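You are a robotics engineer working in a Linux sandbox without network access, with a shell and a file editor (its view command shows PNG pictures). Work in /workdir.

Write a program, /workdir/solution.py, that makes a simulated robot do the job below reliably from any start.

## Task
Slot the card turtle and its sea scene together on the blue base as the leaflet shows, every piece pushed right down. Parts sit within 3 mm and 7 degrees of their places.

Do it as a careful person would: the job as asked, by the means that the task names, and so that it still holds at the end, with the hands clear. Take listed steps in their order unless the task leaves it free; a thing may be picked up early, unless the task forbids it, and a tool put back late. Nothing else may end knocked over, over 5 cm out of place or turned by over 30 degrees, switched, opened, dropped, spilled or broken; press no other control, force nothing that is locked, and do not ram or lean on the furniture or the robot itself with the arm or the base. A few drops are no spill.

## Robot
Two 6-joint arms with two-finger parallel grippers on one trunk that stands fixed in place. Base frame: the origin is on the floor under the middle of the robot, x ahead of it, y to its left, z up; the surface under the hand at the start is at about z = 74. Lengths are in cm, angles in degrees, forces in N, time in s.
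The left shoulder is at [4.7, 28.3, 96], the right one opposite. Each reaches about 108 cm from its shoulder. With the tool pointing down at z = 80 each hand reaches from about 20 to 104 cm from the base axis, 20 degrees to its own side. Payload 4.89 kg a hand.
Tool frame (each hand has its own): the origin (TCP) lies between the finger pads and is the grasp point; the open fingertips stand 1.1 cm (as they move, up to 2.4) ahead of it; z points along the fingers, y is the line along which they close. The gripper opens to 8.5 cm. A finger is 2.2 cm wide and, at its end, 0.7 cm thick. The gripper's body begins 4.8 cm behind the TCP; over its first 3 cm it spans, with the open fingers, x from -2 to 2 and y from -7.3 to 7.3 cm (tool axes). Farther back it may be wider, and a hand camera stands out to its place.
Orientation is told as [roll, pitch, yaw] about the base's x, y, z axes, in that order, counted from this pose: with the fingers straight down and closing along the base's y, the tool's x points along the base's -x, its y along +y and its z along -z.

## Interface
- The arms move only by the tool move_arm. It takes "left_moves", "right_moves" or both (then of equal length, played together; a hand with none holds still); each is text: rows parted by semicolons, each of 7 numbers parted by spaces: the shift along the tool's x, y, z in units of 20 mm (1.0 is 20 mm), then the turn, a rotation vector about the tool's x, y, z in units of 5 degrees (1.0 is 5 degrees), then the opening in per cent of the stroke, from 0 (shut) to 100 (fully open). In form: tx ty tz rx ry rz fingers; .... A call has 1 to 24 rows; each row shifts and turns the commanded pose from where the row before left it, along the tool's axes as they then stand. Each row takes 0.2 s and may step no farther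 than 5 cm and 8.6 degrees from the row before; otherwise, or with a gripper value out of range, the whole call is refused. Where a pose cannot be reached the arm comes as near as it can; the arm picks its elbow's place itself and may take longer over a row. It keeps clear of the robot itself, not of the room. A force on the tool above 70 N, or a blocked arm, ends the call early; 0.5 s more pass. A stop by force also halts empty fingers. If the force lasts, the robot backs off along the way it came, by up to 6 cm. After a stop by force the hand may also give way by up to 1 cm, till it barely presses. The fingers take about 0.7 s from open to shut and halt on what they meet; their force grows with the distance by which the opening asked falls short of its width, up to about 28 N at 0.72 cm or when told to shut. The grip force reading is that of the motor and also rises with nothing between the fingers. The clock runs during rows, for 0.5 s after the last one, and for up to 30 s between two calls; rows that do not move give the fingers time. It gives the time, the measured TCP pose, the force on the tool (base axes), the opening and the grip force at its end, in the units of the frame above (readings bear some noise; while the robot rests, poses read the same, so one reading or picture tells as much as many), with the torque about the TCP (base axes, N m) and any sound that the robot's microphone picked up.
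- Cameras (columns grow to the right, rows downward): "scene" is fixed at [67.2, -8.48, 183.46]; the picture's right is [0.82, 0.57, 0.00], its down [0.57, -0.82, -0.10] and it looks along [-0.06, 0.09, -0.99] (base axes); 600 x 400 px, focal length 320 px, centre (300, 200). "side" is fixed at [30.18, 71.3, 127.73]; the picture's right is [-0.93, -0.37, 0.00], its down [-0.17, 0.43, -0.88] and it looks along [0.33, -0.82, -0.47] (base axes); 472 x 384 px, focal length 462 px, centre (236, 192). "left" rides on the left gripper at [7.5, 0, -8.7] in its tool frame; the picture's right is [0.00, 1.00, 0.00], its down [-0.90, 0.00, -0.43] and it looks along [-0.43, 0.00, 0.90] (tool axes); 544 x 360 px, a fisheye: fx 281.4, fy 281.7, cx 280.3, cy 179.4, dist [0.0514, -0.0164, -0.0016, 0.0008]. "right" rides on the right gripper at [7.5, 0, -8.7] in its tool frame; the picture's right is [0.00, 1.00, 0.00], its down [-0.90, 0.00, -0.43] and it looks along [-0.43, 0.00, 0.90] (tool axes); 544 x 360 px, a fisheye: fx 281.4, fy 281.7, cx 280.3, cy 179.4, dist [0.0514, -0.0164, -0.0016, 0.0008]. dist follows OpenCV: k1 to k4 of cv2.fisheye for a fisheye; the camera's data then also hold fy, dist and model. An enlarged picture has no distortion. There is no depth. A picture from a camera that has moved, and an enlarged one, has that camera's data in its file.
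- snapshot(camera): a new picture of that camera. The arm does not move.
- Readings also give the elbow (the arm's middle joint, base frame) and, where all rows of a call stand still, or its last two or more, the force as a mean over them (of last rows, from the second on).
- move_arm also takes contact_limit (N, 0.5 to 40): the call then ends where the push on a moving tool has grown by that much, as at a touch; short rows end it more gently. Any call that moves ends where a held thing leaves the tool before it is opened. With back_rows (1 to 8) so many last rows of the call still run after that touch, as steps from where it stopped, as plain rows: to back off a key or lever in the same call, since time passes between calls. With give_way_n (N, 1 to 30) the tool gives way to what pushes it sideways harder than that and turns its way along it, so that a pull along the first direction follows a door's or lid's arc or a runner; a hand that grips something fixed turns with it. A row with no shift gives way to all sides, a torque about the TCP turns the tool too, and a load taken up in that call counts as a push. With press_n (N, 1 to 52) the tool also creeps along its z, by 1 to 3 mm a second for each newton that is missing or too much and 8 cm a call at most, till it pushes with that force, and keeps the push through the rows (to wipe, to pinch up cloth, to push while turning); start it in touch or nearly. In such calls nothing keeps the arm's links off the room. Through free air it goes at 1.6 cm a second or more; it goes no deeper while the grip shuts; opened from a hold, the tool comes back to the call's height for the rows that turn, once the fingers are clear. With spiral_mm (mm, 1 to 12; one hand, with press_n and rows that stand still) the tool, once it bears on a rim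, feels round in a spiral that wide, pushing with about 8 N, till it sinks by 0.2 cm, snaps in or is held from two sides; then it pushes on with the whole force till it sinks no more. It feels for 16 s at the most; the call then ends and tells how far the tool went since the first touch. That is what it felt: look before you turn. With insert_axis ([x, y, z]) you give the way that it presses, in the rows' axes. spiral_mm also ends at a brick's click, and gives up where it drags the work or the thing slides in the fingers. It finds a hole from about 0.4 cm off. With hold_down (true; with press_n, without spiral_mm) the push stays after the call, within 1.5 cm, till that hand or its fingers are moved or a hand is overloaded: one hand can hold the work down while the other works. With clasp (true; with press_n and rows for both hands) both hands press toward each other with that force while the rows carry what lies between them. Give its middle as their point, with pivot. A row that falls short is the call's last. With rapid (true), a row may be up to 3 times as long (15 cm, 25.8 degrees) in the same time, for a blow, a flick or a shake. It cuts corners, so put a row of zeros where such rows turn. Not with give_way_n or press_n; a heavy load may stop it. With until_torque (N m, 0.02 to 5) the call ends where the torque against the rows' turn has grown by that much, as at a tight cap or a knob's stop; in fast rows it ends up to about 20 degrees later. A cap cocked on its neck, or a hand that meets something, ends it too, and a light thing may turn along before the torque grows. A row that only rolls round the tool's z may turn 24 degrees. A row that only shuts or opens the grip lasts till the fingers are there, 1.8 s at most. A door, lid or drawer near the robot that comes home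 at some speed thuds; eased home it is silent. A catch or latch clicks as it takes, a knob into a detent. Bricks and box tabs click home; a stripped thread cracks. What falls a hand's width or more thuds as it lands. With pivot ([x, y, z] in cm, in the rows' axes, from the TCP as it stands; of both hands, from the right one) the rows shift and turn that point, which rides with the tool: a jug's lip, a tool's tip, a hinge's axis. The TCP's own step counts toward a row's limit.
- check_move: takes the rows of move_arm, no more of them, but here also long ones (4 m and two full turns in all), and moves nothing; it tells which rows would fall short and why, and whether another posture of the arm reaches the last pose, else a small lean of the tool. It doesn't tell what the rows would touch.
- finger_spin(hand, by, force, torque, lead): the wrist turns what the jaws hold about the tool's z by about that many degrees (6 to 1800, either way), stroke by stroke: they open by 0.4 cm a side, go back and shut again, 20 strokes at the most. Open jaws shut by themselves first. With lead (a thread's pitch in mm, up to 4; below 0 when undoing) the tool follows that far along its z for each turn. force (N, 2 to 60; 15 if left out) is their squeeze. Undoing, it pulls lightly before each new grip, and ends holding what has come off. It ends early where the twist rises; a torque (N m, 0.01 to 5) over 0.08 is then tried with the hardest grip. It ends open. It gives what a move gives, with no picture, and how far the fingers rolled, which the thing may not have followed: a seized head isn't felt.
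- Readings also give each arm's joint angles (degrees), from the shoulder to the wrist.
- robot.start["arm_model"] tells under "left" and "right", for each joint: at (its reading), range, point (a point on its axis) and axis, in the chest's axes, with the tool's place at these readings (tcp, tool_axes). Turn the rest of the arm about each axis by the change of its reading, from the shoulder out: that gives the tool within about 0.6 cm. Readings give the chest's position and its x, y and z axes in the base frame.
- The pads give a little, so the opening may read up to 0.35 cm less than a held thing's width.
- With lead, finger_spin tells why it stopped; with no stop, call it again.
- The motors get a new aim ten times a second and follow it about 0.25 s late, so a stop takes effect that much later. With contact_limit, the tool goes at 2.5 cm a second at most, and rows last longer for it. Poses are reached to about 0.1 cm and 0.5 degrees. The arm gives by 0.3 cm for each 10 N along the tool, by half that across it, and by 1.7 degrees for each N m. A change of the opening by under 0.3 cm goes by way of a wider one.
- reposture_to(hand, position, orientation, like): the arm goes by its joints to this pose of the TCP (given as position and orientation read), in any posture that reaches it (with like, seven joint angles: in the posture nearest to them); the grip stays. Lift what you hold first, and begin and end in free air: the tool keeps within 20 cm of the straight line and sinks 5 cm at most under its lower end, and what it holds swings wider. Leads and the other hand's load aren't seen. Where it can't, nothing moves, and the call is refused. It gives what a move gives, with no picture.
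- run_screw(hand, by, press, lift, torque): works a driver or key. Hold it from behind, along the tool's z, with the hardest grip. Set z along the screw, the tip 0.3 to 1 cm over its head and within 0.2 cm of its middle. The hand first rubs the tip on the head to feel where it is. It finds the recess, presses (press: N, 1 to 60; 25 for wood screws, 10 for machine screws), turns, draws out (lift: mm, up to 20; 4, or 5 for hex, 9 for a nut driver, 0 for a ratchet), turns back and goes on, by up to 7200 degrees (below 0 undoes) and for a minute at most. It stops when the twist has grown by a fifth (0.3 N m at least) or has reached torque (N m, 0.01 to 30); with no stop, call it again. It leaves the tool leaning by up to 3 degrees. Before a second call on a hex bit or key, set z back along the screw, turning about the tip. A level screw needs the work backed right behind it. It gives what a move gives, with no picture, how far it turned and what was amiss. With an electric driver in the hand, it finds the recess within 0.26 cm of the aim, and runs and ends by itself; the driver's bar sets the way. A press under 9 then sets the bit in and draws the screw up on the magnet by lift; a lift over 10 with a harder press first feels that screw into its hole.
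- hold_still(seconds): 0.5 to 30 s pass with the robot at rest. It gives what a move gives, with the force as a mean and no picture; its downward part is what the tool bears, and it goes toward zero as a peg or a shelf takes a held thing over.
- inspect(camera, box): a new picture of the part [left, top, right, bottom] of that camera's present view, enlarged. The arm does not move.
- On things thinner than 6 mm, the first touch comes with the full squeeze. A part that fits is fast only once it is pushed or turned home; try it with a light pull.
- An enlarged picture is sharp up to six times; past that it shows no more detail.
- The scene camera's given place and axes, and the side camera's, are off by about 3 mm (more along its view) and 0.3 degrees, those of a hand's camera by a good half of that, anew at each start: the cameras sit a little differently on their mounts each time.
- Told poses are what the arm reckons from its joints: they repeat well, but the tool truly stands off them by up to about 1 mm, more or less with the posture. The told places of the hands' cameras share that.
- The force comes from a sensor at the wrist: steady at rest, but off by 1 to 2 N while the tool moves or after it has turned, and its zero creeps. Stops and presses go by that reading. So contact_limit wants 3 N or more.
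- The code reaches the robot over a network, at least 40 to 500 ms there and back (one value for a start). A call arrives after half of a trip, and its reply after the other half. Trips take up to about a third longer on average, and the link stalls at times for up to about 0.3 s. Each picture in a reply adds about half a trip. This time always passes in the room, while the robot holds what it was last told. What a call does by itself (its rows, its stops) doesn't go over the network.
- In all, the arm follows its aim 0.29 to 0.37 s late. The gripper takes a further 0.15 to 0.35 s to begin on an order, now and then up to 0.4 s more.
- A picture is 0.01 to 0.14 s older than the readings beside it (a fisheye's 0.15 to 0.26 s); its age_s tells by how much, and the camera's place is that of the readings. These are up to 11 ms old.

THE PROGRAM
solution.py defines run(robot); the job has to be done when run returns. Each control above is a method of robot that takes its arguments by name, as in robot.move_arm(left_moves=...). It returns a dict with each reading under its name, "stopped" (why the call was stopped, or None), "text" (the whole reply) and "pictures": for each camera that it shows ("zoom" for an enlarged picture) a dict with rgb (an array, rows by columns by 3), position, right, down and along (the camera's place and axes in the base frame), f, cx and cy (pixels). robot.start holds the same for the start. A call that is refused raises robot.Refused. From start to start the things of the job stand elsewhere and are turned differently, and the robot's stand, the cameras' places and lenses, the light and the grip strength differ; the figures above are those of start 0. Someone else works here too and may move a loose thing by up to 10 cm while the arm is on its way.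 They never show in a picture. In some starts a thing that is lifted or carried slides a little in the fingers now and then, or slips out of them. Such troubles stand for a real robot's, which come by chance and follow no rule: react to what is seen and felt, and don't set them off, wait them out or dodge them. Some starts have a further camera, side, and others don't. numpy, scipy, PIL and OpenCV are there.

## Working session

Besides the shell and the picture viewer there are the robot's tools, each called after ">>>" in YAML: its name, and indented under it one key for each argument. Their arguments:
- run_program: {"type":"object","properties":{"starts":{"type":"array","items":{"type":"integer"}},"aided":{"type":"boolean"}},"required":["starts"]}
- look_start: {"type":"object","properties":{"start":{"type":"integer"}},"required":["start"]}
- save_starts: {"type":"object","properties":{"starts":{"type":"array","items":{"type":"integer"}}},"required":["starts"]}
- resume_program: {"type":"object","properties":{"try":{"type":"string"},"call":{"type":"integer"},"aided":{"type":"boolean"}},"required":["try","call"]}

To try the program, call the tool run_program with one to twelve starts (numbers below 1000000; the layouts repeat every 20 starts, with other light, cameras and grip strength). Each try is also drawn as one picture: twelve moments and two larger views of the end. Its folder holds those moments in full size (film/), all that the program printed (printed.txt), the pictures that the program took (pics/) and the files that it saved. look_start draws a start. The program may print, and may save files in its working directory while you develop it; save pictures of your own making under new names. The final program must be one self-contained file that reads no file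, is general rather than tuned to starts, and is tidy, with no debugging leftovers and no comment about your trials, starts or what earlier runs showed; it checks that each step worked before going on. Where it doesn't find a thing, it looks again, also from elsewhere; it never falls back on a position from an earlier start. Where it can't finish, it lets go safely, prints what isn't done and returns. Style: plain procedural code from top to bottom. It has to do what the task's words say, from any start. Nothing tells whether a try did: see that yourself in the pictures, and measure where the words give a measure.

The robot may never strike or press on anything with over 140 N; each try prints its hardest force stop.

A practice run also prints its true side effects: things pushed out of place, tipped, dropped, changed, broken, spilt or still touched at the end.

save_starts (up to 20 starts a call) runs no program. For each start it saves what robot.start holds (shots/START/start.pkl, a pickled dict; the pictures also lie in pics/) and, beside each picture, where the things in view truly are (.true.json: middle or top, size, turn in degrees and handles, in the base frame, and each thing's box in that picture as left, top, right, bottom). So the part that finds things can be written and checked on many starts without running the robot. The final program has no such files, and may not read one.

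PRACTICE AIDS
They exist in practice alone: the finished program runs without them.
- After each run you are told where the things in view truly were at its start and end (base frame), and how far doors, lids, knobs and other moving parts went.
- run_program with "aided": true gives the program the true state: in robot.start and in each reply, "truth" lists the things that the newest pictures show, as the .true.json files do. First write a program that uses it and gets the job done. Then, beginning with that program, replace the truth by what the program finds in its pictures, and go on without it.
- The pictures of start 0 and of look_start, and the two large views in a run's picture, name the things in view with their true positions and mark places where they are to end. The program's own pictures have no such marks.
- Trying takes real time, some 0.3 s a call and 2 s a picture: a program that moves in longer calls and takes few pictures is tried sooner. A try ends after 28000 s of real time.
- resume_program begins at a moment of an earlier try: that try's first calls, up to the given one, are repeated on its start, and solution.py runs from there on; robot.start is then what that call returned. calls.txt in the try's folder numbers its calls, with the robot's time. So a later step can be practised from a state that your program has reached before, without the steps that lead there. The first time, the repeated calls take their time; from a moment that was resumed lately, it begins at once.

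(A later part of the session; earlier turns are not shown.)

```bash
cd /workdir && cat src/a_geometry.py src/b_kit.py src/c_robot.py
```

```text
"""Builds the card turtle and its sea scene on the blue base.

Poses are 4 x 4 matrices. Unless said otherwise they are in the frame of the blue base: the origin
is the middle of its top, x runs from the turtle's head to its tail, y from the front edge to the
back and z up. Lengths are in cm, angles in degrees.
"""
from functools import cache
from itertools import permutations, product
from types import SimpleNamespace

import cv2
import numpy as np
from scipy import ndimage
from scipy.optimize import least_squares
from scipy.spatial import cKDTree
from scipy.spatial.transform import Rotation

HANDS = ("left", "right")
SIDE = {"left": -1, "right": 1}
OTHER = {"left": "right", "right": "left"}
STROKE = 8.5
SHUT, AJAR, READY, TAKING = 0.0, 1.0, 1.7, 2.2  # openings of the fingers


class Trouble(Exception):
    """A step did not go as it should."""


# ---------------------------------------------------------------- geometry

def pose(position=(0, 0, 0), axes=np.eye(3)):
    result = np.eye(4)
    result[:3, :3], result[:3, 3] = axes, position
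    return result


def shift(x, y, z):
    return pose((x, y, z))


def turn(axis, angle):
    return pose(axes=Rotation.from_euler(axis, angle, degrees=True).as_matrix())


def nudge(six):
    """The pose for a shift and a rotation vector, given as six numbers."""
    return pose(six[:3], Rotation.from_rotvec(six[3:], degrees=True).as_matrix())


def difference(a, b):
    """The six numbers that nudge pose a, along its own axes, to pose b."""
    step = inverse(a) @ b
    return np.r_[step[:3, 3], Rotation.from_matrix(step[:3, :3]).as_rotvec(degrees=True)]


def inverse(a):
    return np.linalg.inv(a)


def place(a, points):
    return np.asarray(points, float) @ a[:3, :3].T + a[:3, 3]


def pointing_down(yaw, lean=0):
    """Tool axes with the fingers down and the camera in front, then leant back and turned."""
    return turn("z", yaw - 90) @ turn("y", lean) @ turn("x", 180)


def plane_grid(xs, ys):
    return np.stack([*np.meshgrid(xs, ys), np.zeros((len(ys), len(xs)))], -1)


def box_around(low, high):
    return np.array([(x, y, z) for x in (low[0], high[0]) for y in (low[1], high[1]) for z in (low[2], high[2])])


# ---------------------------------------------------------------- the kit
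# A piece has its own frame: x along the card, y up from the line on which it stands, z out of its face.

WORK_HEIGHT = 76.0  # first guess of the base's top above the floor
BASE_SIZE = (27.0, 22.5)
TABLE = -2.3
# What stands on the table, from low to high: the ranges of |x| and of |y| that it covers, and its top.
TRAY = [
    (0, 41.0, 0, 13.7, -1.15),  # the board under everything
    (9.5, 14.8, 7.4, 12.5, -0.3),  # the stops at the base's corners
    (0, 13.6, 0, 11.35, 0),  # the base
    (17.1, 41.0, 0, 13.7, 0),  # the racks
]
CARD = 0.3
TAB_DEPTH = 0.95
GROOVE_DEPTH = 1.0  # the arches have no tabs and stand in grooves of the racks
SLOT_CHAMFER = 0.13
UPRIGHT = turn("x", 90)
CELL = 0.04  # grid on which the shapes are drawn
CORNER = np.array([-10.0, -3.0])

# The leaflet's steps in their order; in each the pieces and their places on the base.
STEPS = [
    [("short rib", 0, 3), ("long rib", 0, 0), ("short rib", 0, -3)],
    [("large arch", 0, 0), ("medium arch", -2.7, 0), ("medium arch", 2.7, 0), ("small arch", -5.4, 0), ("small arch", 5.4, 0)],
    [("head", -10.1, 0), ("tail", 9.6, 0)],
    [("large flipper", -4.6, 7.3), ("small flipper", 5, 7.3), ("large flipper", -4.6, -7.3), ("small flipper", 5, -7.3)],
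    [("sign", 0, 10.1), ("seaweed", -10.8, 10.1), ("seaweed", 10.8, 10.1)],
    [("coral", 0.4, -10.1), ("starfish", -10.8, -10.1), ("fish", 10.6, -10.1)],
]
LEAFLET = [entry for step in STEPS for entry in step]

# The dark line printed just inside each figure's edge; of a symmetric figure, its right half.
FIGURES = {
    "head": [
        1.53, .11, 1.25, 1.96, .71, 3.64, 1.15, 4.43, 1.15, 4.82, 1, 5.2, .42, 5.71, -.14, 5.92, -.93, 5.96,
        -1.41, 5.87, -1.79, 5.71, -2.23, 5.38, -2.47, 5.01, -2.55, 4.66, -2.48, 4.26, -2.04, 3.7, -1.21, 3.26,
        -.65, 1.63, -.47, .57, -.58, .42, -1.31, .36, -1.33, .11],
    "tail": [1.04, .11, 1.04, .49, 1.41, 2.76, .25, 2, -1.16, 1.59, -1.17, .11],
    "large flipper": [
        1.41, .12, 1.45, .32, 1.39, .58, 1.48, 1.35, 1.64, 2.07, 1.91, 2.43, 2.68, 3.04, 2.75, 3.18, 1.96, 3.31,
        1.06, 3.3, -.08, 3.19, -1.07, 2.92, -1.69, 2.57, -2.05, 2.26, -2.35, 1.88, -2.51, 1.39, -2.43, .73,
        -2.21, .36, -1.84, .11],
    "small flipper": [
        1.03, .13, 1.16, 1.13, 1.74, 2.08, 1.72, 2.18, 1.42, 2.39, .93, 2.5, .08, 2.43, -.58, 2.19, -1.08, 1.8,
        -1.47, 1.2, -1.49, .75, -1.33, .31, -1.09, .11],
    "fish": [
        .52, 1.01, .57, 1.29, .67, 1.42, 1.19, 1.55, 1.81, 1.92, 2.01, 2.2, 2.07, 2.51, 1.91, 2.92, 1.44, 3.29,
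        .72, 3.51, .08, 3.51, -.67, 3.27, -.99, 3.05, -1.3, 2.71, -1.5, 2.76, -2.14, 3.14, -2.16, 1.84,
        -2.06, 1.82, -1.45, 2.22, -1.27, 2.23, -.59, 1.6, -.54, 1.02],
    "starfish": [1.21, .11, 1.33, .26, 1.08, 1.53, 2.02, 2.39, 2.04, 2.52, 1.88, 2.63, .68, 2.75, .12, 3.94, 0, 3.99],
    "coral": [
        1.14, .12, 1.14, .37, .89, .47, .79, .71, .89, .87, 1.34, 1.18, 1.64, 1.67, 1.89, 2.71, 1.8, 2.97,
        1.55, 3.06, 1.34, 2.94, 1.06, 1.87, .94, 1.66, .68, 1.46, .5, 1.52, .4, 1.68, .4, 3.59, .34, 3.78,
        .21, 3.89, 0, 3.97],
    "seaweed": [
        1.15, .12, 1.15, .36, .99, .54, .99, .73, 1.28, 1.14, 1.55, 2.19, 2.23, 3.31, 2.28, 3.73, 2.17, 4.59,
        2.08, 4.56, 1.09, 2.29, .86, 2.22, .63, 2.5, .57, 2.65, .61, 3.01, 1.02, 3.6, .65, 4.37, .69, 4.67,
        1.05, 5.19, 1.02, 5.35, .66, 5.85, .62, 6.24, .92, 6.83, .55, 7.41, .45, 7.73, .62, 8.31, .6, 8.51,
        .18, 9.26, 0, 9.4],
    "sign": [
        1.36, .12, 1.36, .44, .98, .46, .78, .66, .78, 7.36, .94, 7.52, 4.4, 7.52, 4.68, 7.58, 4.9, 7.73,
        5.04, 7.96, 5.08, 8.22, 5.08, 10.38, 5.04, 10.64, 4.9, 10.87, 4.68, 11.02, 4.4, 11.08, 0, 11.08],
}

# The shell's pieces are slices of one dome: half width, half depth, the slice's offset, and its slits.
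RIB_SLITS, ARCH_SLITS = (-5.4, -2.7, 0, 2.7, 5.4), (-3, 0, 3)
SLICES = {
    "long rib": (7.8, 5.8, 0, RIB_SLITS), "short rib": (7.8, 5.8, 3, RIB_SLITS),
    "large arch": (5.8, 7.8, 0, ARCH_SLITS), "medium arch": (5.8, 7.8, 2.7, ARCH_SLITS),
    "small arch": (5.8, 7.8, 5.4, ARCH_SLITS),
}

# Each kind's colour and the width of its tab.
PIECES = {
    "long rib": ("teal", 4.4), "short rib": ("green", 3.6),
    "large arch": ("yellow", 0), "medium arch": ("orange", 0), "small arch": ("brown", 0),
    "head": ("lime", 2.2), "tail": ("lime", 1.6), "large flipper": ("lime", 2.4), "small flipper": ("lime", 1.6),
    "sign": ("white", 2.2), "seaweed": ("teal", 1.8),
    "starfish": ("red", 1.8), "coral": ("pink", 1.8), "fish": ("purple", 1.8),
}
SLOTS = [(x, y, PIECES[name][1] + 0.06) for name, x, y in LEAFLET if PIECES[name][1]]


def ground(points):
    """The height of the tray or the table under the points."""
    x, y = np.abs(points[..., 0]), np.abs(points[..., 1])
    height = np.full(x.shape, TABLE, np.float32)
    for x_from, x_to, y_from, y_to, top in TRAY:
        height[(x >= x_from) & (x < x_to) & (y >= y_from) & (y < y_to)] = top
    return height


def draw(mask, points, value=1, margin=0):
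    corners = [np.int32(np.round((np.asarray(points) - CORNER) / CELL * 16))]
    cv2.fillPoly(mask, corners, value, shift=4)
    if margin:
        cv2.polylines(mask, corners, True, value, round(2 * margin / CELL) - 1, shift=4)


def rectangle(left, right, bottom, top):
    return [(left, bottom), (right, bottom), (right, top), (left, top)]


def draw_slice(mask, name):
    """Draws a piece of the shell, and returns the hexagons printed on it."""
    width, depth, offset, slits = SLICES[name]
    scale = np.sqrt(1 - (offset / depth) ** 2)
    angles = np.linspace(0, np.pi, 60)
    dome = np.c_[width * scale * np.cos(angles), 1.8 + 5 * scale * np.sin(angles)]
    draw(mask, [(width * scale, 0), *dome, (-width * scale, 0)])
    for x in slits:
        half = np.interp(x, *dome[::-1].T) / 2
        draw(mask, rectangle(x - 0.17, x + 0.17, *((half, 8) if "rib" in name else (-1, half))), 0)
    borders = np.array([-width * scale, *slits, width * scale])
    hexagon = 0.8 * np.array([(np.sin(a), np.cos(a)) for a in np.radians(np.arange(0, 361, 60))])
    columns = [(a + b) / 2 for a, b in zip(borders, borders[1:]) if b - a > 2]
    return [hexagon + (x, y) for x in columns for y in (1.3, 3.2, 5.1) if y + 0.8 < np.interp(x, *dome[::-1].T)]


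def draw_figure(mask, name):
    """Draws one of the figures, and returns the line printed on it."""
    line = np.reshape(FIGURES[name], (-1, 2))
    if line[-1, 0] == 0:
        line = np.r_[line, line[-2::-1] * (-1, 1)]
    draw(mask, line, margin=0.12)
    return [line if name == "fish" else np.r_[line, line[:1]]]


def along_line(line, spacing):
    length = np.r_[0, np.cumsum(np.linalg.norm(np.diff(line, axis=0), axis=1))]
    marks = np.arange(spacing / 2, length[-1], spacing)
    return np.c_[np.interp(marks, length, line[:, 0]), np.interp(marks, length, line[:, 1]), 0 * marks]


def signed_distance(mask):
    """For each cell, how far it is outside the drawn shape."""
    return np.float32(ndimage.distance_transform_edt(mask == 0) - ndimage.distance_transform_edt(mask)) * CELL


def contour(mask):
    found = max(cv2.findContours(np.uint8(mask), cv2.RETR_EXTERNAL, cv2.CHAIN_APPROX_NONE)[0], key=len)
    corners = cv2.approxPolyDP(found, 1.0, True)[:, 0] * CELL + CORNER
    return np.pad(np.r_[corners, corners[:1]], ((0, 0), (0, 1)))


def dots(mask, spacing):
    """Evenly spread points of a drawn shape."""
    cells = np.int32(plane_grid(*(np.arange(0, size - 1, spacing / CELL) for size in mask.shape[::-1])).reshape(-1, 3))
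    return cells[mask[cells[:, 1], cells[:, 0]] > 0] * CELL + (*CORNER, 0)


def sign_paints():
    """The sign is as white as the table, so it is known by its red writing and its wood-coloured post."""
    words = [plane_grid(np.linspace(-half, half, 15), (y - 0.12, y + 0.12)).reshape(-1, 3) for half, y in ((1.5, 8.55), (1, 10))]
    around = along_line(np.array([(-2.2, 7.7), (2.2, 7.7), (2.2, 9), (1.5, 11), (-1.5, 11), (-2.2, 9), (-2.2, 7.7)]), 0.35)
    post, margins = (plane_grid(xs, np.arange(1, 7.1, 0.4)).reshape(-1, 3) for xs in ((-0.45, 0, 0.45), (-0.84, 0.84)))
    return [SimpleNamespace(colours=("red", "pink"), inside=np.concatenate(words), ring=around, gaps=0.7),
            SimpleNamespace(colours=("wood", "tan", "brown", "orange"), inside=post, ring=margins, gaps=0)]


def make_kind(name):
    """The shape of one kind of piece, and the points by which it is recognised."""
    colour, tab = PIECES[name]
    painted = np.zeros((425, 501), np.uint8)
    lines = draw_slice(painted, name) if name in SLICES else draw_figure(painted, name)
    mask = painted.copy()
    if name == "fish":
        draw(mask, rectangle(-1.28, 1.28, 0, 0.55))
        draw(mask, rectangle(-0.64, 0.64, 0, 1))
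    if tab:
        draw(mask, rectangle(-tab / 2, tab / 2, -TAB_DEPTH, 0))
    for hexagon in lines if name in SLICES else []:
        draw(painted, hexagon, 0)
    if tab and name != "fish":
        draw(painted, rectangle(-tab / 2, tab / 2, -TAB_DEPTH, 0.3))
    distance, core, outline = signed_distance(mask), signed_distance(painted) < -0.15, contour(mask)
    paint = SimpleNamespace(colours=(colour,), inside=dots(core, CELL * np.sqrt(core.sum() / 110)),
                            ring=along_line(contour(distance < 0.3), 0.35), gaps=0)
    return SimpleNamespace(
        name=name, tab=tab, colour=colour, paints=sign_paints() if name == "sign" else [paint],
        lines=np.concatenate([along_line(line, 0.27 if name in SLICES else 0.15) for line in lines]),
        outline=outline, area=dots(mask, 0.2), cloud=np.r_[along_line(outline, 0.3), dots(distance < -0.4, 0.8)],
        middle=(outline.min(0) + outline.max(0)) / 2, symmetric=name in SLICES or FIGURES[name][-2] == 0)


KINDS = {name: make_kind(name) for name in PIECES}


# ---------------------------------------------------------------- moving the arms

ELBOW_ROOM = 56.0  # how far a joint may stand out to either side of the base; beyond that is the wall
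NEAREST = 27.0  # how near a hand may come to the robot's own trunk


def told_pose(reading, hand):
    """The measured tool pose in the robot's frame."""
    axes = Rotation.from_euler("xyz", reading[hand + "_orientation"], degrees=True).as_matrix()
    return pose(reading[hand + "_position"], axes @ np.diag([-1.0, 1.0, -1.0]))


def tool(job, hand):
    return inverse(job.base[hand]) @ told_pose(job.reading, hand)


def aim(job, hand):
    """The pose that the arm was last told to take."""
    return inverse(job.base[hand]) @ job.aim[hand]


def measure_arm(start, hand):
    model = start["arm_model"][hand]
    root, _, _, elbow, wrist, bend, roll = np.array(model["point"])
    across = np.array(model["axis"][1])
    links = [np.linalg.norm(np.cross(link, across)) for link in (elbow - root, wrist - elbow)]
    centre = bend + np.array(model["axis"][5]) * ((roll - bend) @ model["axis"][5])
    return SimpleNamespace(root=root + start["chest position"], length=sum(links), offset=abs((roll - root) @ across),
                           wrist=np.linalg.norm(centre - bend), hand=np.linalg.norm(model["tcp"] - centre))


def posture(job, hand, goal):
    """For a tool pose: the arm's reach to spare, the sine of the wrist's bend, its roll, and how far the arm stands out."""
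    arm, goal = job.arm[hand], job.base[hand] @ goal
    centre = place(goal, (0, 0, -arm.hand)) - arm.root
    bearing = np.arctan2(centre[1], centre[0]) - SIDE[hand] * np.arcsin(min(1, arm.offset / np.hypot(*centre[:2])))
    across = np.array([-np.sin(bearing), np.cos(bearing), 0])
    axis = np.cross(goal[:3, 2], across)
    bend = np.linalg.norm(axis)
    forearm_end = centre - arm.wrist * axis / bend
    forearm_end -= across * (forearm_end @ across)
    joints = place(inverse(job.base[hand]), arm.root + np.array([centre, forearm_end]))
    return SimpleNamespace(spare=arm.length - np.linalg.norm(forearm_end), bend=bend, out=np.abs(joints[:, 0]).max(),
                           roll=np.degrees(np.arctan2(axis @ goal[:3, 1], -axis @ goal[:3, 0])))


def in_reach(job, hand, *goals):
    postures = (posture(job, hand, goal) for goal in goals)
    return all((job.base[hand] @ goal)[0, 3] > NEAREST for goal in goals) and all(
        0.3 < arm.spare < 65 and arm.bend > 0.4 and abs(arm.roll) < 165 and arm.out < ELBOW_ROOM for arm in postures)


def sweep(job, hand, start, end, step):
    """Evenly spaced poses after the start up to the end, turning the way that the wrist can roll."""
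    twist = posture(job, hand, end).roll - posture(job, hand, start).roll
    swing = difference(start, end @ turn("z", -twist))
    angle = np.linalg.norm(swing[3:] + (0, 0, twist)) + 0.1 * abs(twist)
    count = int(max(1, np.ceil(np.linalg.norm(swing[:3]) / step), np.ceil(angle / 8)))
    return [start @ nudge(swing * i / count) @ turn("z", twist * i / count) for i in range(1, count + 1)]


def drive(job, hand, goals, opening=None, step=4.5, rest=0, **options):
    """Moves one hand through the goals, and returns why it stopped early, if it did."""
    if opening is not None:
        job.opening[hand] = min(opening, STROKE)
    path = [aim(job, hand)]
    for goal in goals:
        path += sweep(job, hand, path[-1], goal, step)
    path += path[-1:] * rest
    steps = [difference(a, b) / [2, 2, 2, 5, 5, 5] for a, b in zip(path, path[1:])]
    rows = [" ".join("%.4f" % value for value in (*row, 100 * job.opening[hand] / STROKE)) for row in steps]
    for first in range(0, len(rows), 24):
        job.reading = job.robot.move_arm(**{hand + "_moves": ";".join(rows[first:first + 24])}, **options)
        if job.reading["stopped"]:
            break
    # Rows are relative, so keep the reckoned aim tied to the readings without copying their play.
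    error = difference(path[-1], tool(job, hand))
    plain = not job.reading["stopped"] and "press_n" not in options and np.linalg.norm(error[:3]) < 0.2
    job.aim[hand] = job.base[hand] @ path[-1] @ nudge(error * (0.3 if plain else 1.0))
    return job.reading["stopped"]


def move(job, hand, *goals, **options):
    """A move through free air."""
    stopped = drive(job, hand, goals, **options)
    if stopped:
        raise Trouble("the %s hand %s" % (hand, stopped))
    if goals and np.linalg.norm(goals[-1][:3, 3] - tool(job, hand)[:3, 3]) > 1.5:
        raise Trouble("the %s hand did not get there" % hand)


# ---------------------------------------------------------------- cameras

def camera_pose(picture):
    axes = Rotation.from_matrix(np.column_stack([picture["right"], picture["down"], picture["along"]]))
    return pose(picture["position"], axes.as_matrix())


def project(view, points):
    """Pixel places of points; the middle of the top left pixel is (0, 0)."""
    lens, points = view.lens, np.asarray(points)
    to_camera = inverse(view.pose).astype(np.result_type(points, np.float32))
    x, y, z = np.moveaxis(points @ to_camera[:3, :3].T + to_camera[:3, 3], -1, 0)
    scale = 1 / np.maximum(z, 1e-3)
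    if lens.get("model") == "fisheye":
        radius = np.hypot(x, y) + 1e-9
        angle = np.arctan2(radius, z)
        scale = angle * np.polyval([*lens["dist"][::-1], 1], angle ** 2) / radius
    return np.stack([lens["cx"] + lens["f"] * x * scale, lens["cy"] + lens.get("fy", lens["f"]) * y * scale], -1) - 0.5


def sample(image, pixels, outside=0):
    """The image's values at the given pixel places, which may have any shape."""
    flat = np.asarray(pixels, np.float32).reshape(-1, 2)
    padded = np.pad(flat, ((0, -len(flat) % 1024), (0, 0))).reshape(-1, 1024, 2)
    values = cv2.remap(image, padded, None, cv2.INTER_LINEAR, borderValue=(outside,) * 4)
    return values.reshape(-1, *image.shape[2:])[:len(flat)].reshape(*np.shape(pixels)[:-1], *image.shape[2:])


def viewpoint(job, hand, target, distance, yaw, lean, above=10):
    """The tool pose that shows the target at that distance, so many degrees above the picture's middle."""
    axes = pointing_down(yaw, lean)
    spot = place(job.mount[hand] @ turn("x", above), (0, 0, distance))
    return shift(*(np.asarray(target) - place(axes, spot))) @ axes


def photograph(job, hand, points):
    """An enlarged picture of the points from where the hand is."""
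    lens = job.robot.start["pictures"][hand]
    size = np.array(lens["rgb"].shape[1::-1])
    pixels = project(SimpleNamespace(pose=tool(job, hand) @ job.mount[hand], lens=lens), points)
    low, high = pixels.min(0), pixels.max(0)
    half = np.clip((high - low).max() / 2, 45, size.min() / 2)
    middle = np.clip((low + high) / 2, half, size - half)
    box = [int(value) for value in (*(middle - half), *(middle + half))]
    picture = job.robot.inspect(camera=hand, box=box)["pictures"]["zoom"]
    told = camera_pose(picture)
    return SimpleNamespace(rgb=picture["rgb"], lens=picture, told=told,
                           pose=inverse(job.base[hand]) @ told @ job.mount_error[hand])
```

```bash
cd /workdir && cat src/d_base.py src/e_vision.py
```

```text
# ---------------------------------------------------------------- finding the base

# Views as distance, yaw towards the hand's own side, lean, and angle above the middle of the picture.
CALIBRATION_VIEWS = [
    (34, 0, -10, 10), (34, 90, -10, 10), (36, 60, 20, 10), (34, 0, 20, 10), (34, -70, -10, 10), (36, 35, 15, -12),
    (38, 30, 0, 10), (32, -30, 0, 10), (30, 120, 0, 10),
]


def blue_board(rgb):
    """Labels the blue regions of a picture, with their holes filled."""
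    hue, saturation, value = np.moveaxis(cv2.cvtColor(cv2.GaussianBlur(rgb, (0, 0), 1), cv2.COLOR_RGB2HSV), -1, 0)
    blue = (hue > 88) & (hue < 118) & (saturation > 55) & (value > 45)
    return ndimage.label(ndimage.binary_fill_holes(blue))


def base_in(picture):
    """The rough pose of the blue base in the robot's frame, if the picture shows all of it."""
    xs, ys = np.arange(20, 120, 0.2), np.arange(-70, 70, 0.2)
    view = SimpleNamespace(pose=camera_pose(picture), lens=picture)
    labels, count = blue_board(sample(picture["rgb"], project(view, plane_grid(xs, ys) + (0, 0, WORK_HEIGHT))))
    for label in range(1, count + 1):
        rows, columns = np.nonzero(labels == label)
        centre, size, angle = cv2.minAreaRect(np.float32(np.c_[xs[columns], ys[rows]]))
        if size[0] < size[1]:
            size, angle = size[::-1], angle + 90
        if np.allclose(size, BASE_SIZE, rtol=0.15) and len(rows) * 0.2 ** 2 > 0.85 * size[0] * size[1]:
            return shift(*centre, WORK_HEIGHT) @ turn("z", angle % 180 - 180)
    return None


def find_base(job):
    """Clears the view and finds the base, from above or else with the hands' cameras."""
    for hand in HANDS:
        move(job, hand, shift(38 * SIDE[hand], 38, 106) @ pointing_down(0), opening=SHUT)
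    found = base_in(job.robot.snapshot(camera="scene")["pictures"]["scene"])
    for hand, ahead in [(hand, ahead) for ahead in (45, 65) for hand in HANDS]:
        if found is None:
            rest = aim(job, hand)
            move(job, hand, shift(8 * SIDE[hand], ahead, 116) @ pointing_down(0))
            found = base_in(job.robot.snapshot(camera=hand)["pictures"][hand])
            move(job, hand, rest)
    if found is None:
        raise Trouble("the blue base is not to be seen")
    job.base = dict.fromkeys(HANDS, found)


def slots_in(view):
    """Pairs each slot of the base that the view shows with its pixel place."""
    xs, ys = np.arange(-16, 16, 0.05), np.arange(-14, 14, 0.05)
    grid = plane_grid(xs, ys) - (0, 0, SLOT_CHAMFER)
    flat = sample(view.rgb, project(view, grid))
    labels, count = blue_board(flat)
    if not count:
        return []
    board = labels == 1 + np.argmax(np.bincount(labels.ravel())[1:])
    blue = np.ascontiguousarray(flat[..., 2])
    shade = blue / np.maximum(cv2.medianBlur(blue, 41), 1.0)
    labels, count = ndimage.label((shade < 0.6) & board)
    pairs = []
    for label in range(1, count + 1):
        weights = np.clip((0.75 - shade) / 0.3, 0, 1) * ndimage.binary_dilation(labels == label, iterations=2)
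        middle = np.tensordot(weights, grid, 2) / weights.sum()
        length = np.sqrt(12 * (weights * (grid[..., 0] - middle[0]) ** 2).sum() / weights.sum())
        x, y, slot_length = min(SLOTS, key=lambda slot: np.hypot(*(middle[:2] - slot[:2])))
        if np.hypot(middle[0] - x, middle[1] - y) < 1.4 and abs(length - slot_length) < 0.4:
            pairs.append(((x, y, -SLOT_CHAMFER), project(view, middle)))
    return pairs


def adjust(job, hand, sightings):
    """Fits the camera's place on the hand and the base's pose to the slots seen so far."""
    start = job.base[hand]

    def misses(values):
        base, mount, play = start @ nudge(values[:6]), nudge(values[6:12]), values[12:].reshape(-1, 6)
        result = []
        for (view, pairs), loose in zip(sightings, play):
            moved = SimpleNamespace(pose=inverse(base) @ view.told @ mount @ nudge(loose), lens=view.lens)
            result.append((project(moved, [pair[0] for pair in pairs]) - [pair[1] for pair in pairs]).ravel() / 0.3)
        tilt = np.degrees(base[:2, 2]) / 0.04
        return np.concatenate([*result, tilt, values[6:12] / np.repeat([0.12, 0.2], 3), play.ravel() / 0.04])

    fit = least_squares(misses, np.zeros(12 + 6 * len(sightings)), loss="soft_l1")
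    job.base[hand], job.mount_error[hand] = start @ nudge(fit.x[:6]), nudge(fit.x[6:12])
    return np.median(np.abs(fit.fun))


def calibrate(job, hand):
    """Learns where this arm finds the base, how its camera sits and how it renders colours, from the empty base."""
    sightings, miss = [], np.inf
    for distance, yaw, lean, above in CALIBRATION_VIEWS:
        goal = viewpoint(job, hand, (0, 0, 0), distance, SIDE[hand] * yaw, lean, above)
        if len(sightings) == 6 or not in_reach(job, hand, goal):
            continue
        move(job, hand, goal, opening=STROKE, rest=2)
        view = photograph(job, hand, box_around((-13, -11.5, 0), (13, 11.5, 0)))
        pairs = slots_in(view)
        if len(pairs) >= 9:
            sightings.append((view, pairs))
            miss = adjust(job, hand, sightings)
    if len(sightings) < 3 or miss > 2.5:
        raise Trouble("the %s hand's camera cannot make out the slots of the base" % hand)
    board = plane_grid(range(-10, 11), range(-9, 10)).reshape(-1, 3)
    job.balance[hand] = BASE_BLUE / np.median(np.concatenate([sample(view.rgb, project(view, board)) for view, _ in sightings]), 0)


# ---------------------------------------------------------------- recognising the pieces

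BASE_BLUE = (92, 152, 198)  # every picture is balanced so that the base has this colour
# Hues as (log red/green, log blue/yellow). Paler prints on a piece count as no colour in particular.
HUES = [
    ("teal", -0.82, 0.37), ("green", -0.57, -0.33), ("lime", -0.29, -0.54), ("lime", -0.31, -0.38),
    ("yellow", 0.1, -1.05), ("orange", 0.45, -0.97), ("orange", 0.28, -0.7), ("brown", 0.34, -0.45), ("red", 0.87, -0.5),
    ("pink", 0.4, -0.04), ("purple", 0.29, 0.4), ("white", -0.02, 0), ("wood", 0.11, -0.3), ("wood", 0.17, -0.42),
    ("blue", -0.47, 0.48), ("blue", -0.6, 0.58), ("pale", -0.55, 0.22), ("pale", -0.43, -0.5), ("pale", 0.04, -0.6),
    ("pale", -0.7, 0.8), ("tan", 0.22, -0.5),
]
ALIKE = [{"green", "lime"}, {"yellow", "orange", "brown"}, {"red", "pink"}]  # the light between the pieces may mix these up
SURE = 0.45  # the least quality of a fit that counts as the piece
PLAIN = 0.18  # the score of a fit that ends the search for a lost piece
FAR = 200.0
COLOURS = ["dark"] + [hue[0] for hue in HUES]


def analyse(view, balance):
    """Adds to the view the colour of each pixel and a map of its thin dark lines."""
    level = np.log(cv2.GaussianBlur(np.float32(view.rgb), (0, 0), 0.9) * np.float32(balance) + 8)
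    a, b = level[..., 0] - level[..., 1], level[..., 2] - level[..., :2].mean(-1)
    view.colour = 1 + np.argmin([(a - x) ** 2 + 0.5 * (b - y) ** 2 for _, x, y in HUES], 0)
    view.colour[(level.max(-1) < 3.7) | (has_colour(view, "white") & (level.mean(-1) < 4.75))] = 0
    # The light from the base makes the brown card look like wood, but there is no wood in front of the base.
    on_base = covered_by(view, along_line(np.array(rectangle(-13, 13, -11, 11) + [(-13, -11)]), 2))
    view.colour[on_base & has_colour(view, "wood")] = COLOURS.index("brown")
    grey = np.log(cv2.GaussianBlur(np.float32(view.rgb).max(-1), (0, 0), 0.7) + 8)
    darker = cv2.morphologyEx(grey, cv2.MORPH_BLACKHAT, cv2.getStructuringElement(cv2.MORPH_ELLIPSE, (7, 7)))
    view.lines = np.maximum(darker - 0.03, 0)


def likeness(kind, other):
    """How far the other kind's paint may pass for this kind's, from 0 to 1."""
    colours, others_colours = set(kind.paints[0].colours), set(other.paints[0].colours)
    return 1.0 if colours & others_colours else 0.65 * any(group & colours and group & others_colours for group in ALIKE)


def has_colour(view, *names):
    return np.isin(COLOURS, names)[view.colour]


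def covered_by(view, *outlines):
    """The pixels inside the outlines, with a little to spare."""
    mask = np.zeros(view.rgb.shape[:2], np.uint8)
    for outline in outlines:
        corners = [np.int32(np.clip(project(view, outline), -9000, 9000))]
        cv2.fillPoly(mask, corners, 1)
        cv2.polylines(mask, corners, True, 1, 7)
    return mask > 0


def distances(view, piece):
    """For each pixel how far ahead of the camera the piece is; far away where it is not."""
    local, lens, result = inverse(view.pose) @ piece.pose, view.lens, np.full(view.rgb.shape[:2], FAR, np.float32)
    rows, columns = np.nonzero(covered_by(view, *(place(piece.pose, piece.kind.outline + (0, 0, z)) for z in (-CARD / 2, CARD / 2))))
    rays = np.c_[columns - lens["cx"], rows - lens["cy"], np.full(len(rows), lens["f"])] / lens["f"]
    depths = place(local, piece.kind.outline)[:, 2].clip(1)
    result[rows, columns] = 1 / np.clip(rays @ local[:3, 2] / (local[:3, 3] @ local[:3, 2]), 1 / depths.max(), 1 / depths.min())
    return result


def evidence(view, kind, others):
    """Maps, from blurred to sharp, of what speaks for the piece at each pixel of the view.

    The layers are: how far one can see there, past the fingers and the other known pieces; its printed
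    lines; and each of its paints (+1) against the background (-1).
    """
    sight = np.float32(FAR * ~ndimage.binary_opening(has_colour(view, "dark"), iterations=3))
    near = cv2.dilate(np.uint8(has_colour(view, kind.colour)), np.ones((9, 9))) > 0
    lines = near * np.minimum(view.lines / max(0.08, np.percentile(view.lines[near], 97) if near.any() else 0), 1.2)
    background, doubt = has_colour(view, "wood", "blue", "white"), np.zeros_like(sight)
    for piece in others:
        ahead, alike = distances(view, piece), likeness(kind, piece.kind)
        sight, doubt = np.minimum(sight, ahead), np.maximum(doubt, alike * (ahead < FAR))
        if alike < 1:
            background |= (ahead < FAR) & has_colour(view, piece.kind.colour)
    layers = [lines / (1 + doubt)]
    for paint in kind.paints:
        brush = np.ones((1 + 2 * int(paint.gaps * view.lens["f"] / 60),) * 2)
        own = cv2.morphologyEx(np.uint8(has_colour(view, *paint.colours)), cv2.MORPH_CLOSE, brush) > 0
        layers.append(np.where(own, 1 - doubt, -1.0 * background))
    maps = [np.dstack([sight, cv2.GaussianBlur(np.float32(np.dstack([layers[0] * gain, *layers[1:]])), (0, 0), blur)])
            for blur, gain in ((4, 2), (2, 1.5), (0.8, 1))]
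    return SimpleNamespace(pose=view.pose, lens=view.lens, maps=maps)


def match(views, sharpness, kind, poses, stride=1):
    """For each of the poses: a score for how well the piece agrees with the views, and how much of it shows."""
    groups = [kind.lines, *(paint.inside for paint in kind.paints), *(paint.ring for paint in kind.paints)]
    groups, poses = [points[::stride] for points in groups], np.float32(poses)
    where = np.float32(np.concatenate(groups)) @ poses[:, :3, :3].transpose(0, 2, 1) + poses[:, None, :3, 3]
    sunk = ground(where) - where[..., 2]
    score, visible = np.zeros((2, len(poses)))
    for view in views:
        to_camera = np.float32(view.pose[:3, 3]) - where
        direction = to_camera.mean(1)
        facing = (direction * poses[:, :3, 2]).sum(1) / np.linalg.norm(direction, axis=1)
        face = np.float32(np.sign(facing) * CARD / 2)[:, None, None] * poses[:, None, :3, 2]
        values = sample(view.maps[sharpness], project(view, where + face))
        shown = (sunk < 0.05) & (values[..., 0] > -to_camera @ np.float32(view.pose[:3, 2]) - 0.4)
        lines, *parts = np.split(values * shown[..., None], np.cumsum([len(points) for points in groups[:-1]]), 1)
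        count = len(kind.paints)
        colour = sum(parts[i][..., 2 + i].mean(1) - parts[count + i][..., 2 + i].clip(0).mean(1) for i in range(count))
        score += np.abs(facing) * (colour / count + 1.5 * lines[..., 1].mean(1))
        visible += np.abs(facing) * shown.mean(1)
    # Only what stands in a slot reaches into the tray.
    too_deep = (sunk.max(1) - 0.6 - poses[:, 2, 1].clip(0) ** 4).clip(0)
    return score / len(views) - 0.2 * too_deep, visible / len(views)


def nudges(sixes):
    result = np.tile(np.eye(4), (len(sixes), 1, 1))
    result[:, :3, 3] = sixes[:, :3]
    result[:, :3, :3] = Rotation.from_rotvec(sixes[:, 3:], degrees=True).as_matrix()
    return result


def fit(views, kind, guess, spread, pivot=(0, 0, 0), rounds=(4, 4, 6), count=160):
    """The pose near the guess that agrees best with the views, with its score and the score for what shows of it.

    The spread tells how far off the guess may be along and about the piece's own axes at the pivot.
    """
    random = np.random.default_rng(0)
    before, after = guess @ shift(*pivot), shift(*-np.asarray(pivot, float))
    mean, scatter = np.zeros(6), np.eye(6)
    for sharpness in np.repeat([0, 1, 2], rounds):
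        tries = np.r_[[mean], random.multivariate_normal(mean, scatter, count)]
        scores = match(views, sharpness, kind, before @ nudges(tries * spread) @ after)[0]
        best = tries[np.argsort(0.001 * (tries ** 2).sum(1) - scores)[:count // 8]]
        scatter = 0.25 * scatter + 0.75 * (best - mean).T @ (best - mean) / len(best)
        mean = best.mean(0)
    result = before @ nudge(mean * spread) @ after
    (score,), (visible,) = match(views, 2, kind, result[None])
    return SimpleNamespace(kind=kind, pose=result, score=score, quality=score / max(visible, 0.15))


def best_fits(views, kind, poses, spread, count):
    """Fits from the most promising of many poses, the best first."""
    for stride, keep in ((6, 2000), (1, 300)):
        scores = np.concatenate([match(views, 0, kind, part, stride)[0] for part in np.array_split(poses, 12)])
        poses = poses[np.argsort(-scores)[:keep]]
    fits, corners = [], box_around(kind.outline.min(0), kind.outline.max(0))
    while len(fits) < count and len(poses):
        fits.append(fit(views, kind, poses[0], spread, kind.middle))
        for tried in (poses[0], fits[-1].pose):
            poses = poses[np.abs((poses - tried)[:, :3] @ np.c_[corners, np.ones(8)].T).max((1, 2)) > 1.5]
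    return sorted(fits, key=lambda found: -found.score)


def coloured_spots(views, low, high, count, random):
    """Random points between the corners low and high at which the views agree on the piece's colour."""
    spots = np.float32(random.uniform(low, high, (400000, 3)))
    spots = spots[spots[:, 2] > ground(spots)]
    votes = np.mean([sample(view.maps[1], project(view, spots))[:, 2].clip(0) for view in views], 0, dtype=float) ** 5 + 1e-12
    return spots[random.choice(len(spots), count, p=votes / votes.sum())]


def poses_at(spots, kind, poses, random):
    """The poses, each shifted so that some coloured point of the piece lies at its spot."""
    marks = random.choice(kind.paints[0].inside, len(spots))
    poses[:, :3, 3] = spots - np.einsum("nij,nj->ni", poses[:, :3, :3], marks)
    return poses


def find_standing(views, kind, low, high):
    """Fits of a piece that stands in a slot of a rack, facing either way."""
    random = np.random.default_rng(0)
    poses = random.choice([UPRIGHT, turn("z", 180) @ UPRIGHT][:2 - kind.symmetric], 12000)
    poses = poses_at(coloured_spots(views, low, high, len(poses), random), kind, poses, random)
    poses[:, 2, 3] = 0 if kind.tab else -GROOVE_DEPTH
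    return best_fits(views, kind, poses, (0.3, 0, 0.3, 0.7, 0.7, 0), 3)


def find_fallen(views, kind, low, high, count=8):
    """The best fit of a piece that may stand, lean or lie in any way."""
    random = np.random.default_rng(0)
    poses = np.tile(np.eye(4), (90000, 1, 1))
    poses[:, :3, :3] = Rotation.random(len(poses), random).as_matrix()
    flat = np.c_[random.choice([0, 180], 15000), random.uniform(0, 360, 15000)]
    poses[:15000, :3, :3] = Rotation.from_euler("xz", flat, degrees=True).as_matrix()
    poses[15000:18000] = random.choice([turn("z", angle) @ UPRIGHT for angle in (0, 90, 180, 270)], 3000)
    poses = poses_at(coloured_spots(views, low, high, len(poses), random), kind, poses, random)
    found = best_fits(views, kind, poses, (0.4, 0.4, 0.4, 8, 8, 8), count)[0]
    return fit(views, kind, found.pose, (0.15, 0.15, 0.15, 3, 3, 3), kind.middle, rounds=(0, 3, 9))


def find_in_racks(racks, wanted, known):
    """The wanted pieces that stand in the racks, each given by its views and corners; the clearest is taken first."""
    wanted, found, best = list(wanted), [], {}
    while wanted:
        for name, side in sorted(set(product(wanted, racks)) - set(best)):
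            views, low, high = racks[side]
            best[name, side] = find_standing([evidence(view, KINDS[name], known + found) for view in views], KINDS[name], low, high)
        spots = [piece.pose[:3, 3] for piece in known + found]
        fits = [(one, side) for name, side in product(wanted, racks) for one in best[name, side]
                if one.quality > SURE and all(np.linalg.norm(one.pose[:3, 3] - spot) > 4 for spot in spots)]
        if not fits:
            break
        clearest, its_side = max(fits, key=lambda entry: entry[0].score)
        found.append(clearest)
        wanted.remove(clearest.kind.name)
        best = {(name, side): fits for (name, side), fits in best.items() if side != its_side or not likeness(KINDS[name], clearest.kind)}
    return found
```

```bash
cd /workdir && cat src/f_clear.py src/g_grips.py
```

```text
# ---------------------------------------------------------------- keeping clear

MARGIN = 1.0  # kept free around a travelling hand
SLIDE = 0.9  # and this much more under a piece, which may slide in the fingers
LANES = np.arange(-8.7, 15, 1.45)  # lines along which a piece may be carried past the others
# The leaflet leans back on its stand behind the tray.
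LEAFLET_STAND = place(shift(0, 21, TABLE) @ turn("x", 58), plane_grid(np.arange(-24, 25, 2), np.arange(0, 31, 2))).reshape(-1, 3)


def fingertip(opening):
    """How far the fingertips stand ahead of the TCP; the fingers swing forward as they shut."""
    return np.sqrt(5.75 ** 2 - (opening / 2 - 0.55) ** 2) - 3.33


def hand_boxes(opening):
    """Boxes that hold the hand: in the tool's axes the range of x, the range of |y| and the front in z."""
    half, tip = opening / 2, fingertip(opening)
    fingers = [(-1.1, 1.1, half, half + 0.7, tip), (-1.1, 1.1, half, half + 1.3, tip - 0.7), (-1.4, 1.4, -9, half + 1.7, tip - 3.8)]
    links = [(-width, width, -9, np.interp(back + 1, (4.8, 9.2), (3.05 + 1.07 * half, 6.3 + 0.3 * half)), tip - back)
             for back, width in ((4.4, 1.4), (5.3, 1.4), (6.2, 2), (7.2, 2), (8.2, 2))]
    camera, wrist = (-5.5, 10, -9, 3.8, -8.4), (-6, 6, -9, 6, -19)
    return np.array([*fingers, *links, camera, wrist])


def hand_points(opening):
    """Points spread over the hand, in the tool's axes."""
    return np.array([(x, side * y, z) for left, right, inner, outer, front in hand_boxes(opening) for side in (-1, 1)
                     for x in np.linspace(left, right, 3) for y in (max(inner, outer / 3), outer)
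                     for z in np.linspace(front, front - right - 2, 4)])


def gap(goal, boxes, points):
    """The least room between the points and the boxes at a tool pose; the boxes reach back without end."""
    x, y, z = place(inverse(goal), points).T[:, :, None]
    left, right, inner, outer, front = boxes.T
    return np.maximum.reduce([left - x, x - right, inner - np.abs(y), np.abs(y) - outer, z - front]).min(initial=9) - CARD / 2


def gap_to_ground(goal, boxes):
    corners = boxes[:, [(x, y, 4) for x in (0, 1) for y in (2, 3)]].reshape(-1, 3).clip((-99, 0, -99))
    corners = place(goal, np.r_[corners, corners * (1, -1, 1)])
    return (corners[:, 2] - ground(corners)).min()


def is_clear(goal, boxes, points):
    return gap_to_ground(goal, boxes) > MARGIN and gap(goal, boxes, points) > MARGIN


def others(job, piece=None):
    """The pieces, but for this one, that stand or lie in known places."""
    return [other for other in job.pieces if other is not piece and other.pose is not None]


def obstacles(job, hand=None, but=None):
    """Points of all that is in the way of a hand: the leaflet, the pieces and the other hand."""
    clouds = [place(piece.pose, piece.kind.cloud) for piece in others(job, but)]
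    if hand:
        clouds.append(place(tool(job, OTHER[hand]), hand_points(job.opening[OTHER[hand]])))
    return np.concatenate([LEAFLET_STAND, *clouds])


def travel(job, hand, goal, opening=None, load=None):
    """Takes a hand, and the piece that it holds, up, along the lowest clear way and down to the goal."""
    start, points = aim(job, hand), obstacles(job, hand)
    boxes = np.r_[hand_boxes(job.opening[hand]), hand_boxes(job.opening[hand] if opening is None else opening)]
    lanes = [None]
    if load:
        x, y, z = place(inverse(load.grip.pose), load.kind.outline).T
        boxes = np.r_[hand_boxes(job.opening[hand]), [(x.min(), x.max(), -9, np.abs(y).max(), z.max() + SLIDE)]]
        lanes += sorted(LANES, key=lambda y: abs(y - start[1, 3]) + abs(y - goal[1, 3]) + 0.1 * abs(y - goal[1, 3]))
    for level in np.arange(min(start[2, 3], goal[2, 3]), 40):
        first, last = (shift(0, 0, max(0, level - end[2, 3])) @ end for end in (start, goal))
        if not (is_clear(first, boxes, points) and is_clear(last, boxes, points)):
            continue
        for lane in lanes:
            bends = [] if lane is None else [shift(0, lane - end[1, 3], level - end[2, 3]) @ end for end in (first, last)]
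            way = [first, *bends, last]
            if in_reach(job, hand, *way[1:]) and all(
                    is_clear(step, boxes, points) for a, b in zip(way, way[1:]) for step in sweep(job, hand, a, b, 2)):
                for corner in way:
                    if np.abs(aim(job, hand) - corner).max() > 0.2:
                        move(job, hand, corner, opening=None if corner is first else opening)
                if load:
                    # It may hang lower than it was taken, so it comes down by feel.
                    if drive(job, hand, [goal], step=0.5, rest=2, contact_limit=5):
                        drive(job, hand, [shift(0, 0, 1) @ aim(job, hand)], rest=2)
                else:
                    move(job, hand, goal, opening=opening, rest=2)
                return
    raise Trouble("the %s hand has no clear way" % hand)


def backed_off(job, hand, goal, opening):
    """The nearest pose behind the goal, along the tool's axis, from which the hand is free to travel."""
    boxes, points = hand_boxes(opening), obstacles(job)
    for back in np.arange(2, 14, 0.5):
        behind = goal @ shift(0, 0, -back)
        if all(is_clear(shift(0, 0, rise) @ behind, boxes, points) for rise in (0, 2, 5)):
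            break
    return behind


def park(job, hand):
    goal = shift(37 * SIDE[hand], -14, 25) @ pointing_down(0)
    if np.abs(aim(job, hand) - goal).max() > 0.5:
        travel(job, hand, goal)


# ---------------------------------------------------------------- choosing grips
# A grip is the tool's pose in the piece's frame. Costs rank the choices; the lowest is taken.

FROM_ABOVE = inverse(UPRIGHT) @ pointing_down(90)  # fingers on the faces, coming from the top edge
FLIPS = (np.eye(4), turn("z", 180))
EDGE_BITE = 0.8  # how far the fingertips pass a card that they hold by its edges, where there is room
STEEPEST = 52  # the most that a hand leans near the tray
HANDOVER_COST = 2.5


@cache
def face_grips(name):
    """Grips with a pad on each face of the card."""
    kind, grips = KINDS[name], []
    for angle in range(0, 360, 15):
        frame = turn("z", angle)
        x, y, _ = place(inverse(frame), kind.area).T
        for across in np.arange(-10, 10.1, 0.5):
            between = y[np.abs(x - across) < 1.1]
            for depth in (3.4, 2.9, 2.4, 1.9, 1.4)[not kind.tab:] if len(between) else ():
                tip = y[np.abs(x - across) < 1.6].max() - depth
                area = (between > tip).sum() * 0.2 ** 2
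                if area > 1.3:
                    at = frame @ shift(across, tip + fingertip(CARD), 0) @ FROM_ABOVE
                    cost = 1 - 0.13 * min(area, 7) + 0.04 * abs(across - x.mean())
                    grips += [SimpleNamespace(pose=at @ flip, width=CARD, depth=depth, cost=cost) for flip in FLIPS]
    return grips


@cache
def edge_grips(name):
    """Grips on two opposite edges of the card, for one that lies flat."""
    kind, grips = KINDS[name], []
    edge, offsets = along_line(kind.outline, 0.05), np.arange(-12, 12, 0.1)
    approaches = [turn("y", angle) @ flip for angle in (0, 25, -25, 180, 155, 205) for flip in FLIPS]
    for angle in range(0, 180, 10):
        frame = turn("z", angle)
        x, y, _ = place(inverse(frame), edge).T
        between = np.abs(x - offsets[:, None]) < 1.05
        high, low = np.where(between, y, -20).max(1), np.where(between, y, 20).min(1)
        # Both pads must bear on edges that face them, opposite each other, even if the hand is a little off.
        touching = [np.ma.array(np.broadcast_to(x, between.shape), mask=~between | (np.abs(y - side[:, None]) > 0.05))
                    for side in (high, low)]
        skew = np.maximum(touching[0].min(1) - touching[1].max(1), touching[1].min(1) - touching[0].max(1)).filled(9)
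        even = np.maximum(np.abs(np.gradient(high)), np.abs(np.gradient(low))) < 0.035
        leeway = 0.1 * ndimage.distance_transform_edt(even & (skew < 0.12 * (high - low)) & (np.abs(high - low - 4.3) < 3.2))
        for i in np.flatnonzero(leeway[::2] > 0.25) * 2:
            width, at = high[i] - low[i], frame @ shift(offsets[i], (high[i] + low[i]) / 2, 0)
            cost = 1.5 - min(leeway[i], 0.6) + 0.05 * abs(offsets[i] - x.mean()) + max(0, skew[i])
            grips += [SimpleNamespace(pose=at @ approach @ shift(0, 0, EDGE_BITE - fingertip(width)), width=width, depth=EDGE_BITE,
                                      cost=cost + 0.3 * (abs(approach[2, 2]) < 1)) for approach in approaches]
    return grips


def lean_of(goal):
    return np.degrees(np.arccos(np.clip(-goal[2, 2], -1, 1)))


def posture_cost(job, hand, goal):
    """Prefers an upright hand with its camera away from the other hand, on an arm that is not stretched."""
    return (lean_of(goal) / 45) ** 2 + 0.1 * (1 - SIDE[hand] * goal[0, 0]) + 0.02 * max(0, 6 - posture(job, hand, goal).spare)


def hover_height(kind):
    return 3.0 if kind.tab else 9.0


def places(piece):
    """The poses in which the piece is as the leaflet shows."""
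    return [piece.place, piece.place @ turn("y", 180)][:1 + piece.kind.symmetric]


def plan_insertion(job, piece, hand, grip, points):
    """The cost of setting the piece in its place with this grip, and the piece's pose there."""
    best, boxes = (np.inf, None), hand_boxes(AJAR)
    lever = abs(place(grip.pose, (0, 0, 1.2))[0])
    for target in places(piece) if grip.width == CARD else ():
        seat = target @ grip.pose
        if lean_of(seat) > 35 or not in_reach(job, hand, seat, shift(0, 0, hover_height(piece.kind) + 1) @ seat):
            continue
        room = gap(seat, boxes, points)
        # An arch that is well into the ribs can be let go a little short of the base.
        if gap_to_ground(seat, boxes) > 0.4 and (room > 0.1 or not piece.kind.tab and gap(shift(0, 0, 3.5) @ seat, boxes, points) > 0):
            cost = posture_cost(job, hand, seat) + lean_of(seat) / 40 + 0.06 * lever ** 2 + 0.5 * np.clip(0.4 - room, 0, 0.4) + (room <= 0.1)
            best = min(best, (cost, target), key=lambda plan: plan[0])
    return best


def takers(job, piece, hand):
    """The grips by which this hand may take the piece from the other, with all that they cost, the best first."""
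    points, ranked = obstacles(job, but=piece), []
    for grip in face_grips(piece.kind.name):
        cost = plan_insertion(job, piece, hand, grip, points)[0] if grip.pose[1, 2] < -0.8 else np.inf
        # Failing that, a grip that leaves the top free for handing the piece back.
        top = np.linalg.norm(place(grip.pose, (0, 0, 1.2))[:2] - (0, piece.kind.outline[:, 1].max()))
        ranked.append((grip.cost + min(cost, 2 * HANDOVER_COST + max(0, 4 - top) + abs(grip.pose[1, 2])), grip))
    return sorted(ranked, key=lambda entry: entry[0])


def plan_handover(held, ranked):
    """The cost of the best of the ranked grips that keeps clear of the holding hand, and that grip."""
    best = (np.inf, None)
    giver, giver_boxes = place(held.pose, hand_points(held.width)), hand_boxes(held.width + 1)
    taker, taker_boxes = hand_points(TAKING), hand_boxes(TAKING)
    for cost, grip in ranked:
        if cost > best[0]:
            break
        apart = np.degrees(np.arccos(np.clip(held.pose[:3, 2] @ grip.pose[:3, 2], -1, 1)))
        cost += ((apart - 90) / 60) ** 2
        if apart > 55 and cost < best[0]:
            room = min(gap(grip.pose, taker_boxes, giver), gap(held.pose, giver_boxes, place(grip.pose, taker)))
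            if room > 0.15:
                best = min(best, (cost + 1.5 * max(0, 0.6 - room), grip), key=lambda plan: plan[0])
    return HANDOVER_COST + best[0], best[1]


def pick_options(piece):
    """Ways to close the fingers on the piece as it stands or lies: least cost, grip, tool pose and opening."""
    options = []
    for askew in (0,) if piece.standing else (0, 18, -18, 36, -36):
        # Fingers that come a little askew set a leaning card upright as they shut.
        swing = shift(0, 0, 1.4) @ turn("x", askew) @ shift(0, 0, -1.4)
        opening = 1.3 + 0.3 * piece.kind.middle[1] if piece.standing else 2 + abs(askew) / 20
        options += [(grip.cost + abs(askew) / 45, grip, piece.pose @ grip.pose @ swing, opening)
                    for grip in face_grips(piece.kind.name) if askew == 0 or grip.depth < 2.5]
    if not piece.standing:
        options += [(grip.cost + HANDOVER_COST, grip, piece.pose @ grip.pose, min(STROKE, grip.width + 1.4))
                    for grip in edge_grips(piece.kind.name)]
    options = [option for option in options if lean_of(option[2]) < STEEPEST]
    return sorted(options, key=lambda option: option[0] + (lean_of(option[2]) / 45) ** 2)


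def plan_pick(job, piece):
    """The best way to take the piece up, all the way to its place considered, or None if there is none."""
    best, ranked = None, {}
    points, own = obstacles(job, but=piece), place(piece.pose, piece.kind.cloud)
    near = points[np.linalg.norm(points - own.mean(0), axis=1) < 24]
    for least, grip, goal, opening in pick_options(piece):
        if best and least + (lean_of(goal) / 45) ** 2 > best.cost:
            break
        boxes, by_edges = np.r_[hand_boxes(opening), hand_boxes(grip.width)], grip.width > CARD
        short = -gap_to_ground(goal, boxes) / -goal[2, 2]
        if short > ((EDGE_BITE - 0.08 if abs(grip.pose[2, 2]) > 0.99 else 0.3) if by_edges else -0.3):
            continue
        if by_edges and short > 0:
            back = shift(0, 0, -short)
            grip, goal = SimpleNamespace(pose=grip.pose @ back, width=grip.width, depth=EDGE_BITE - short, cost=grip.cost), goal @ back
            least += 0.4 * short
        room = gap(goal, boxes, near)
        if room < (0 if piece.standing else 0.15) or not by_edges and gap(goal, hand_boxes(opening), own) < 0.1:
            continue
        least += (1 if piece.standing else 2.5) * max(0, 0.7 - room) + 0.5 * sum(
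            np.abs(goal - failed).max() < 1 for failed in piece.failed) ** 2
        for hand in HANDS:
            if SIDE[hand] * goal[0, 3] < -17 or not in_reach(job, hand, goal, goal @ shift(0, 0, -4), shift(0, 0, 4) @ goal):
                continue
            cost = least + posture_cost(job, hand, goal) + 0.02 * max(0, -SIDE[hand] * goal[0, 3])
            cost -= HANDOVER_COST * by_edges
            after = plan_insertion(job, piece, hand, grip, points)[0]
            direct = np.isfinite(after)
            if not direct and (not best or cost + HANDOVER_COST < best.cost) and not (piece.standing and best):
                if hand not in ranked:
                    ranked[hand] = takers(job, piece, OTHER[hand])
                after = plan_handover(grip, ranked[hand])[0]
            if cost + after < (best.cost if best else np.inf):
                best = SimpleNamespace(cost=cost + after, hand=hand, grip=grip, goal=goal, opening=opening, direct=direct)
    return best
```

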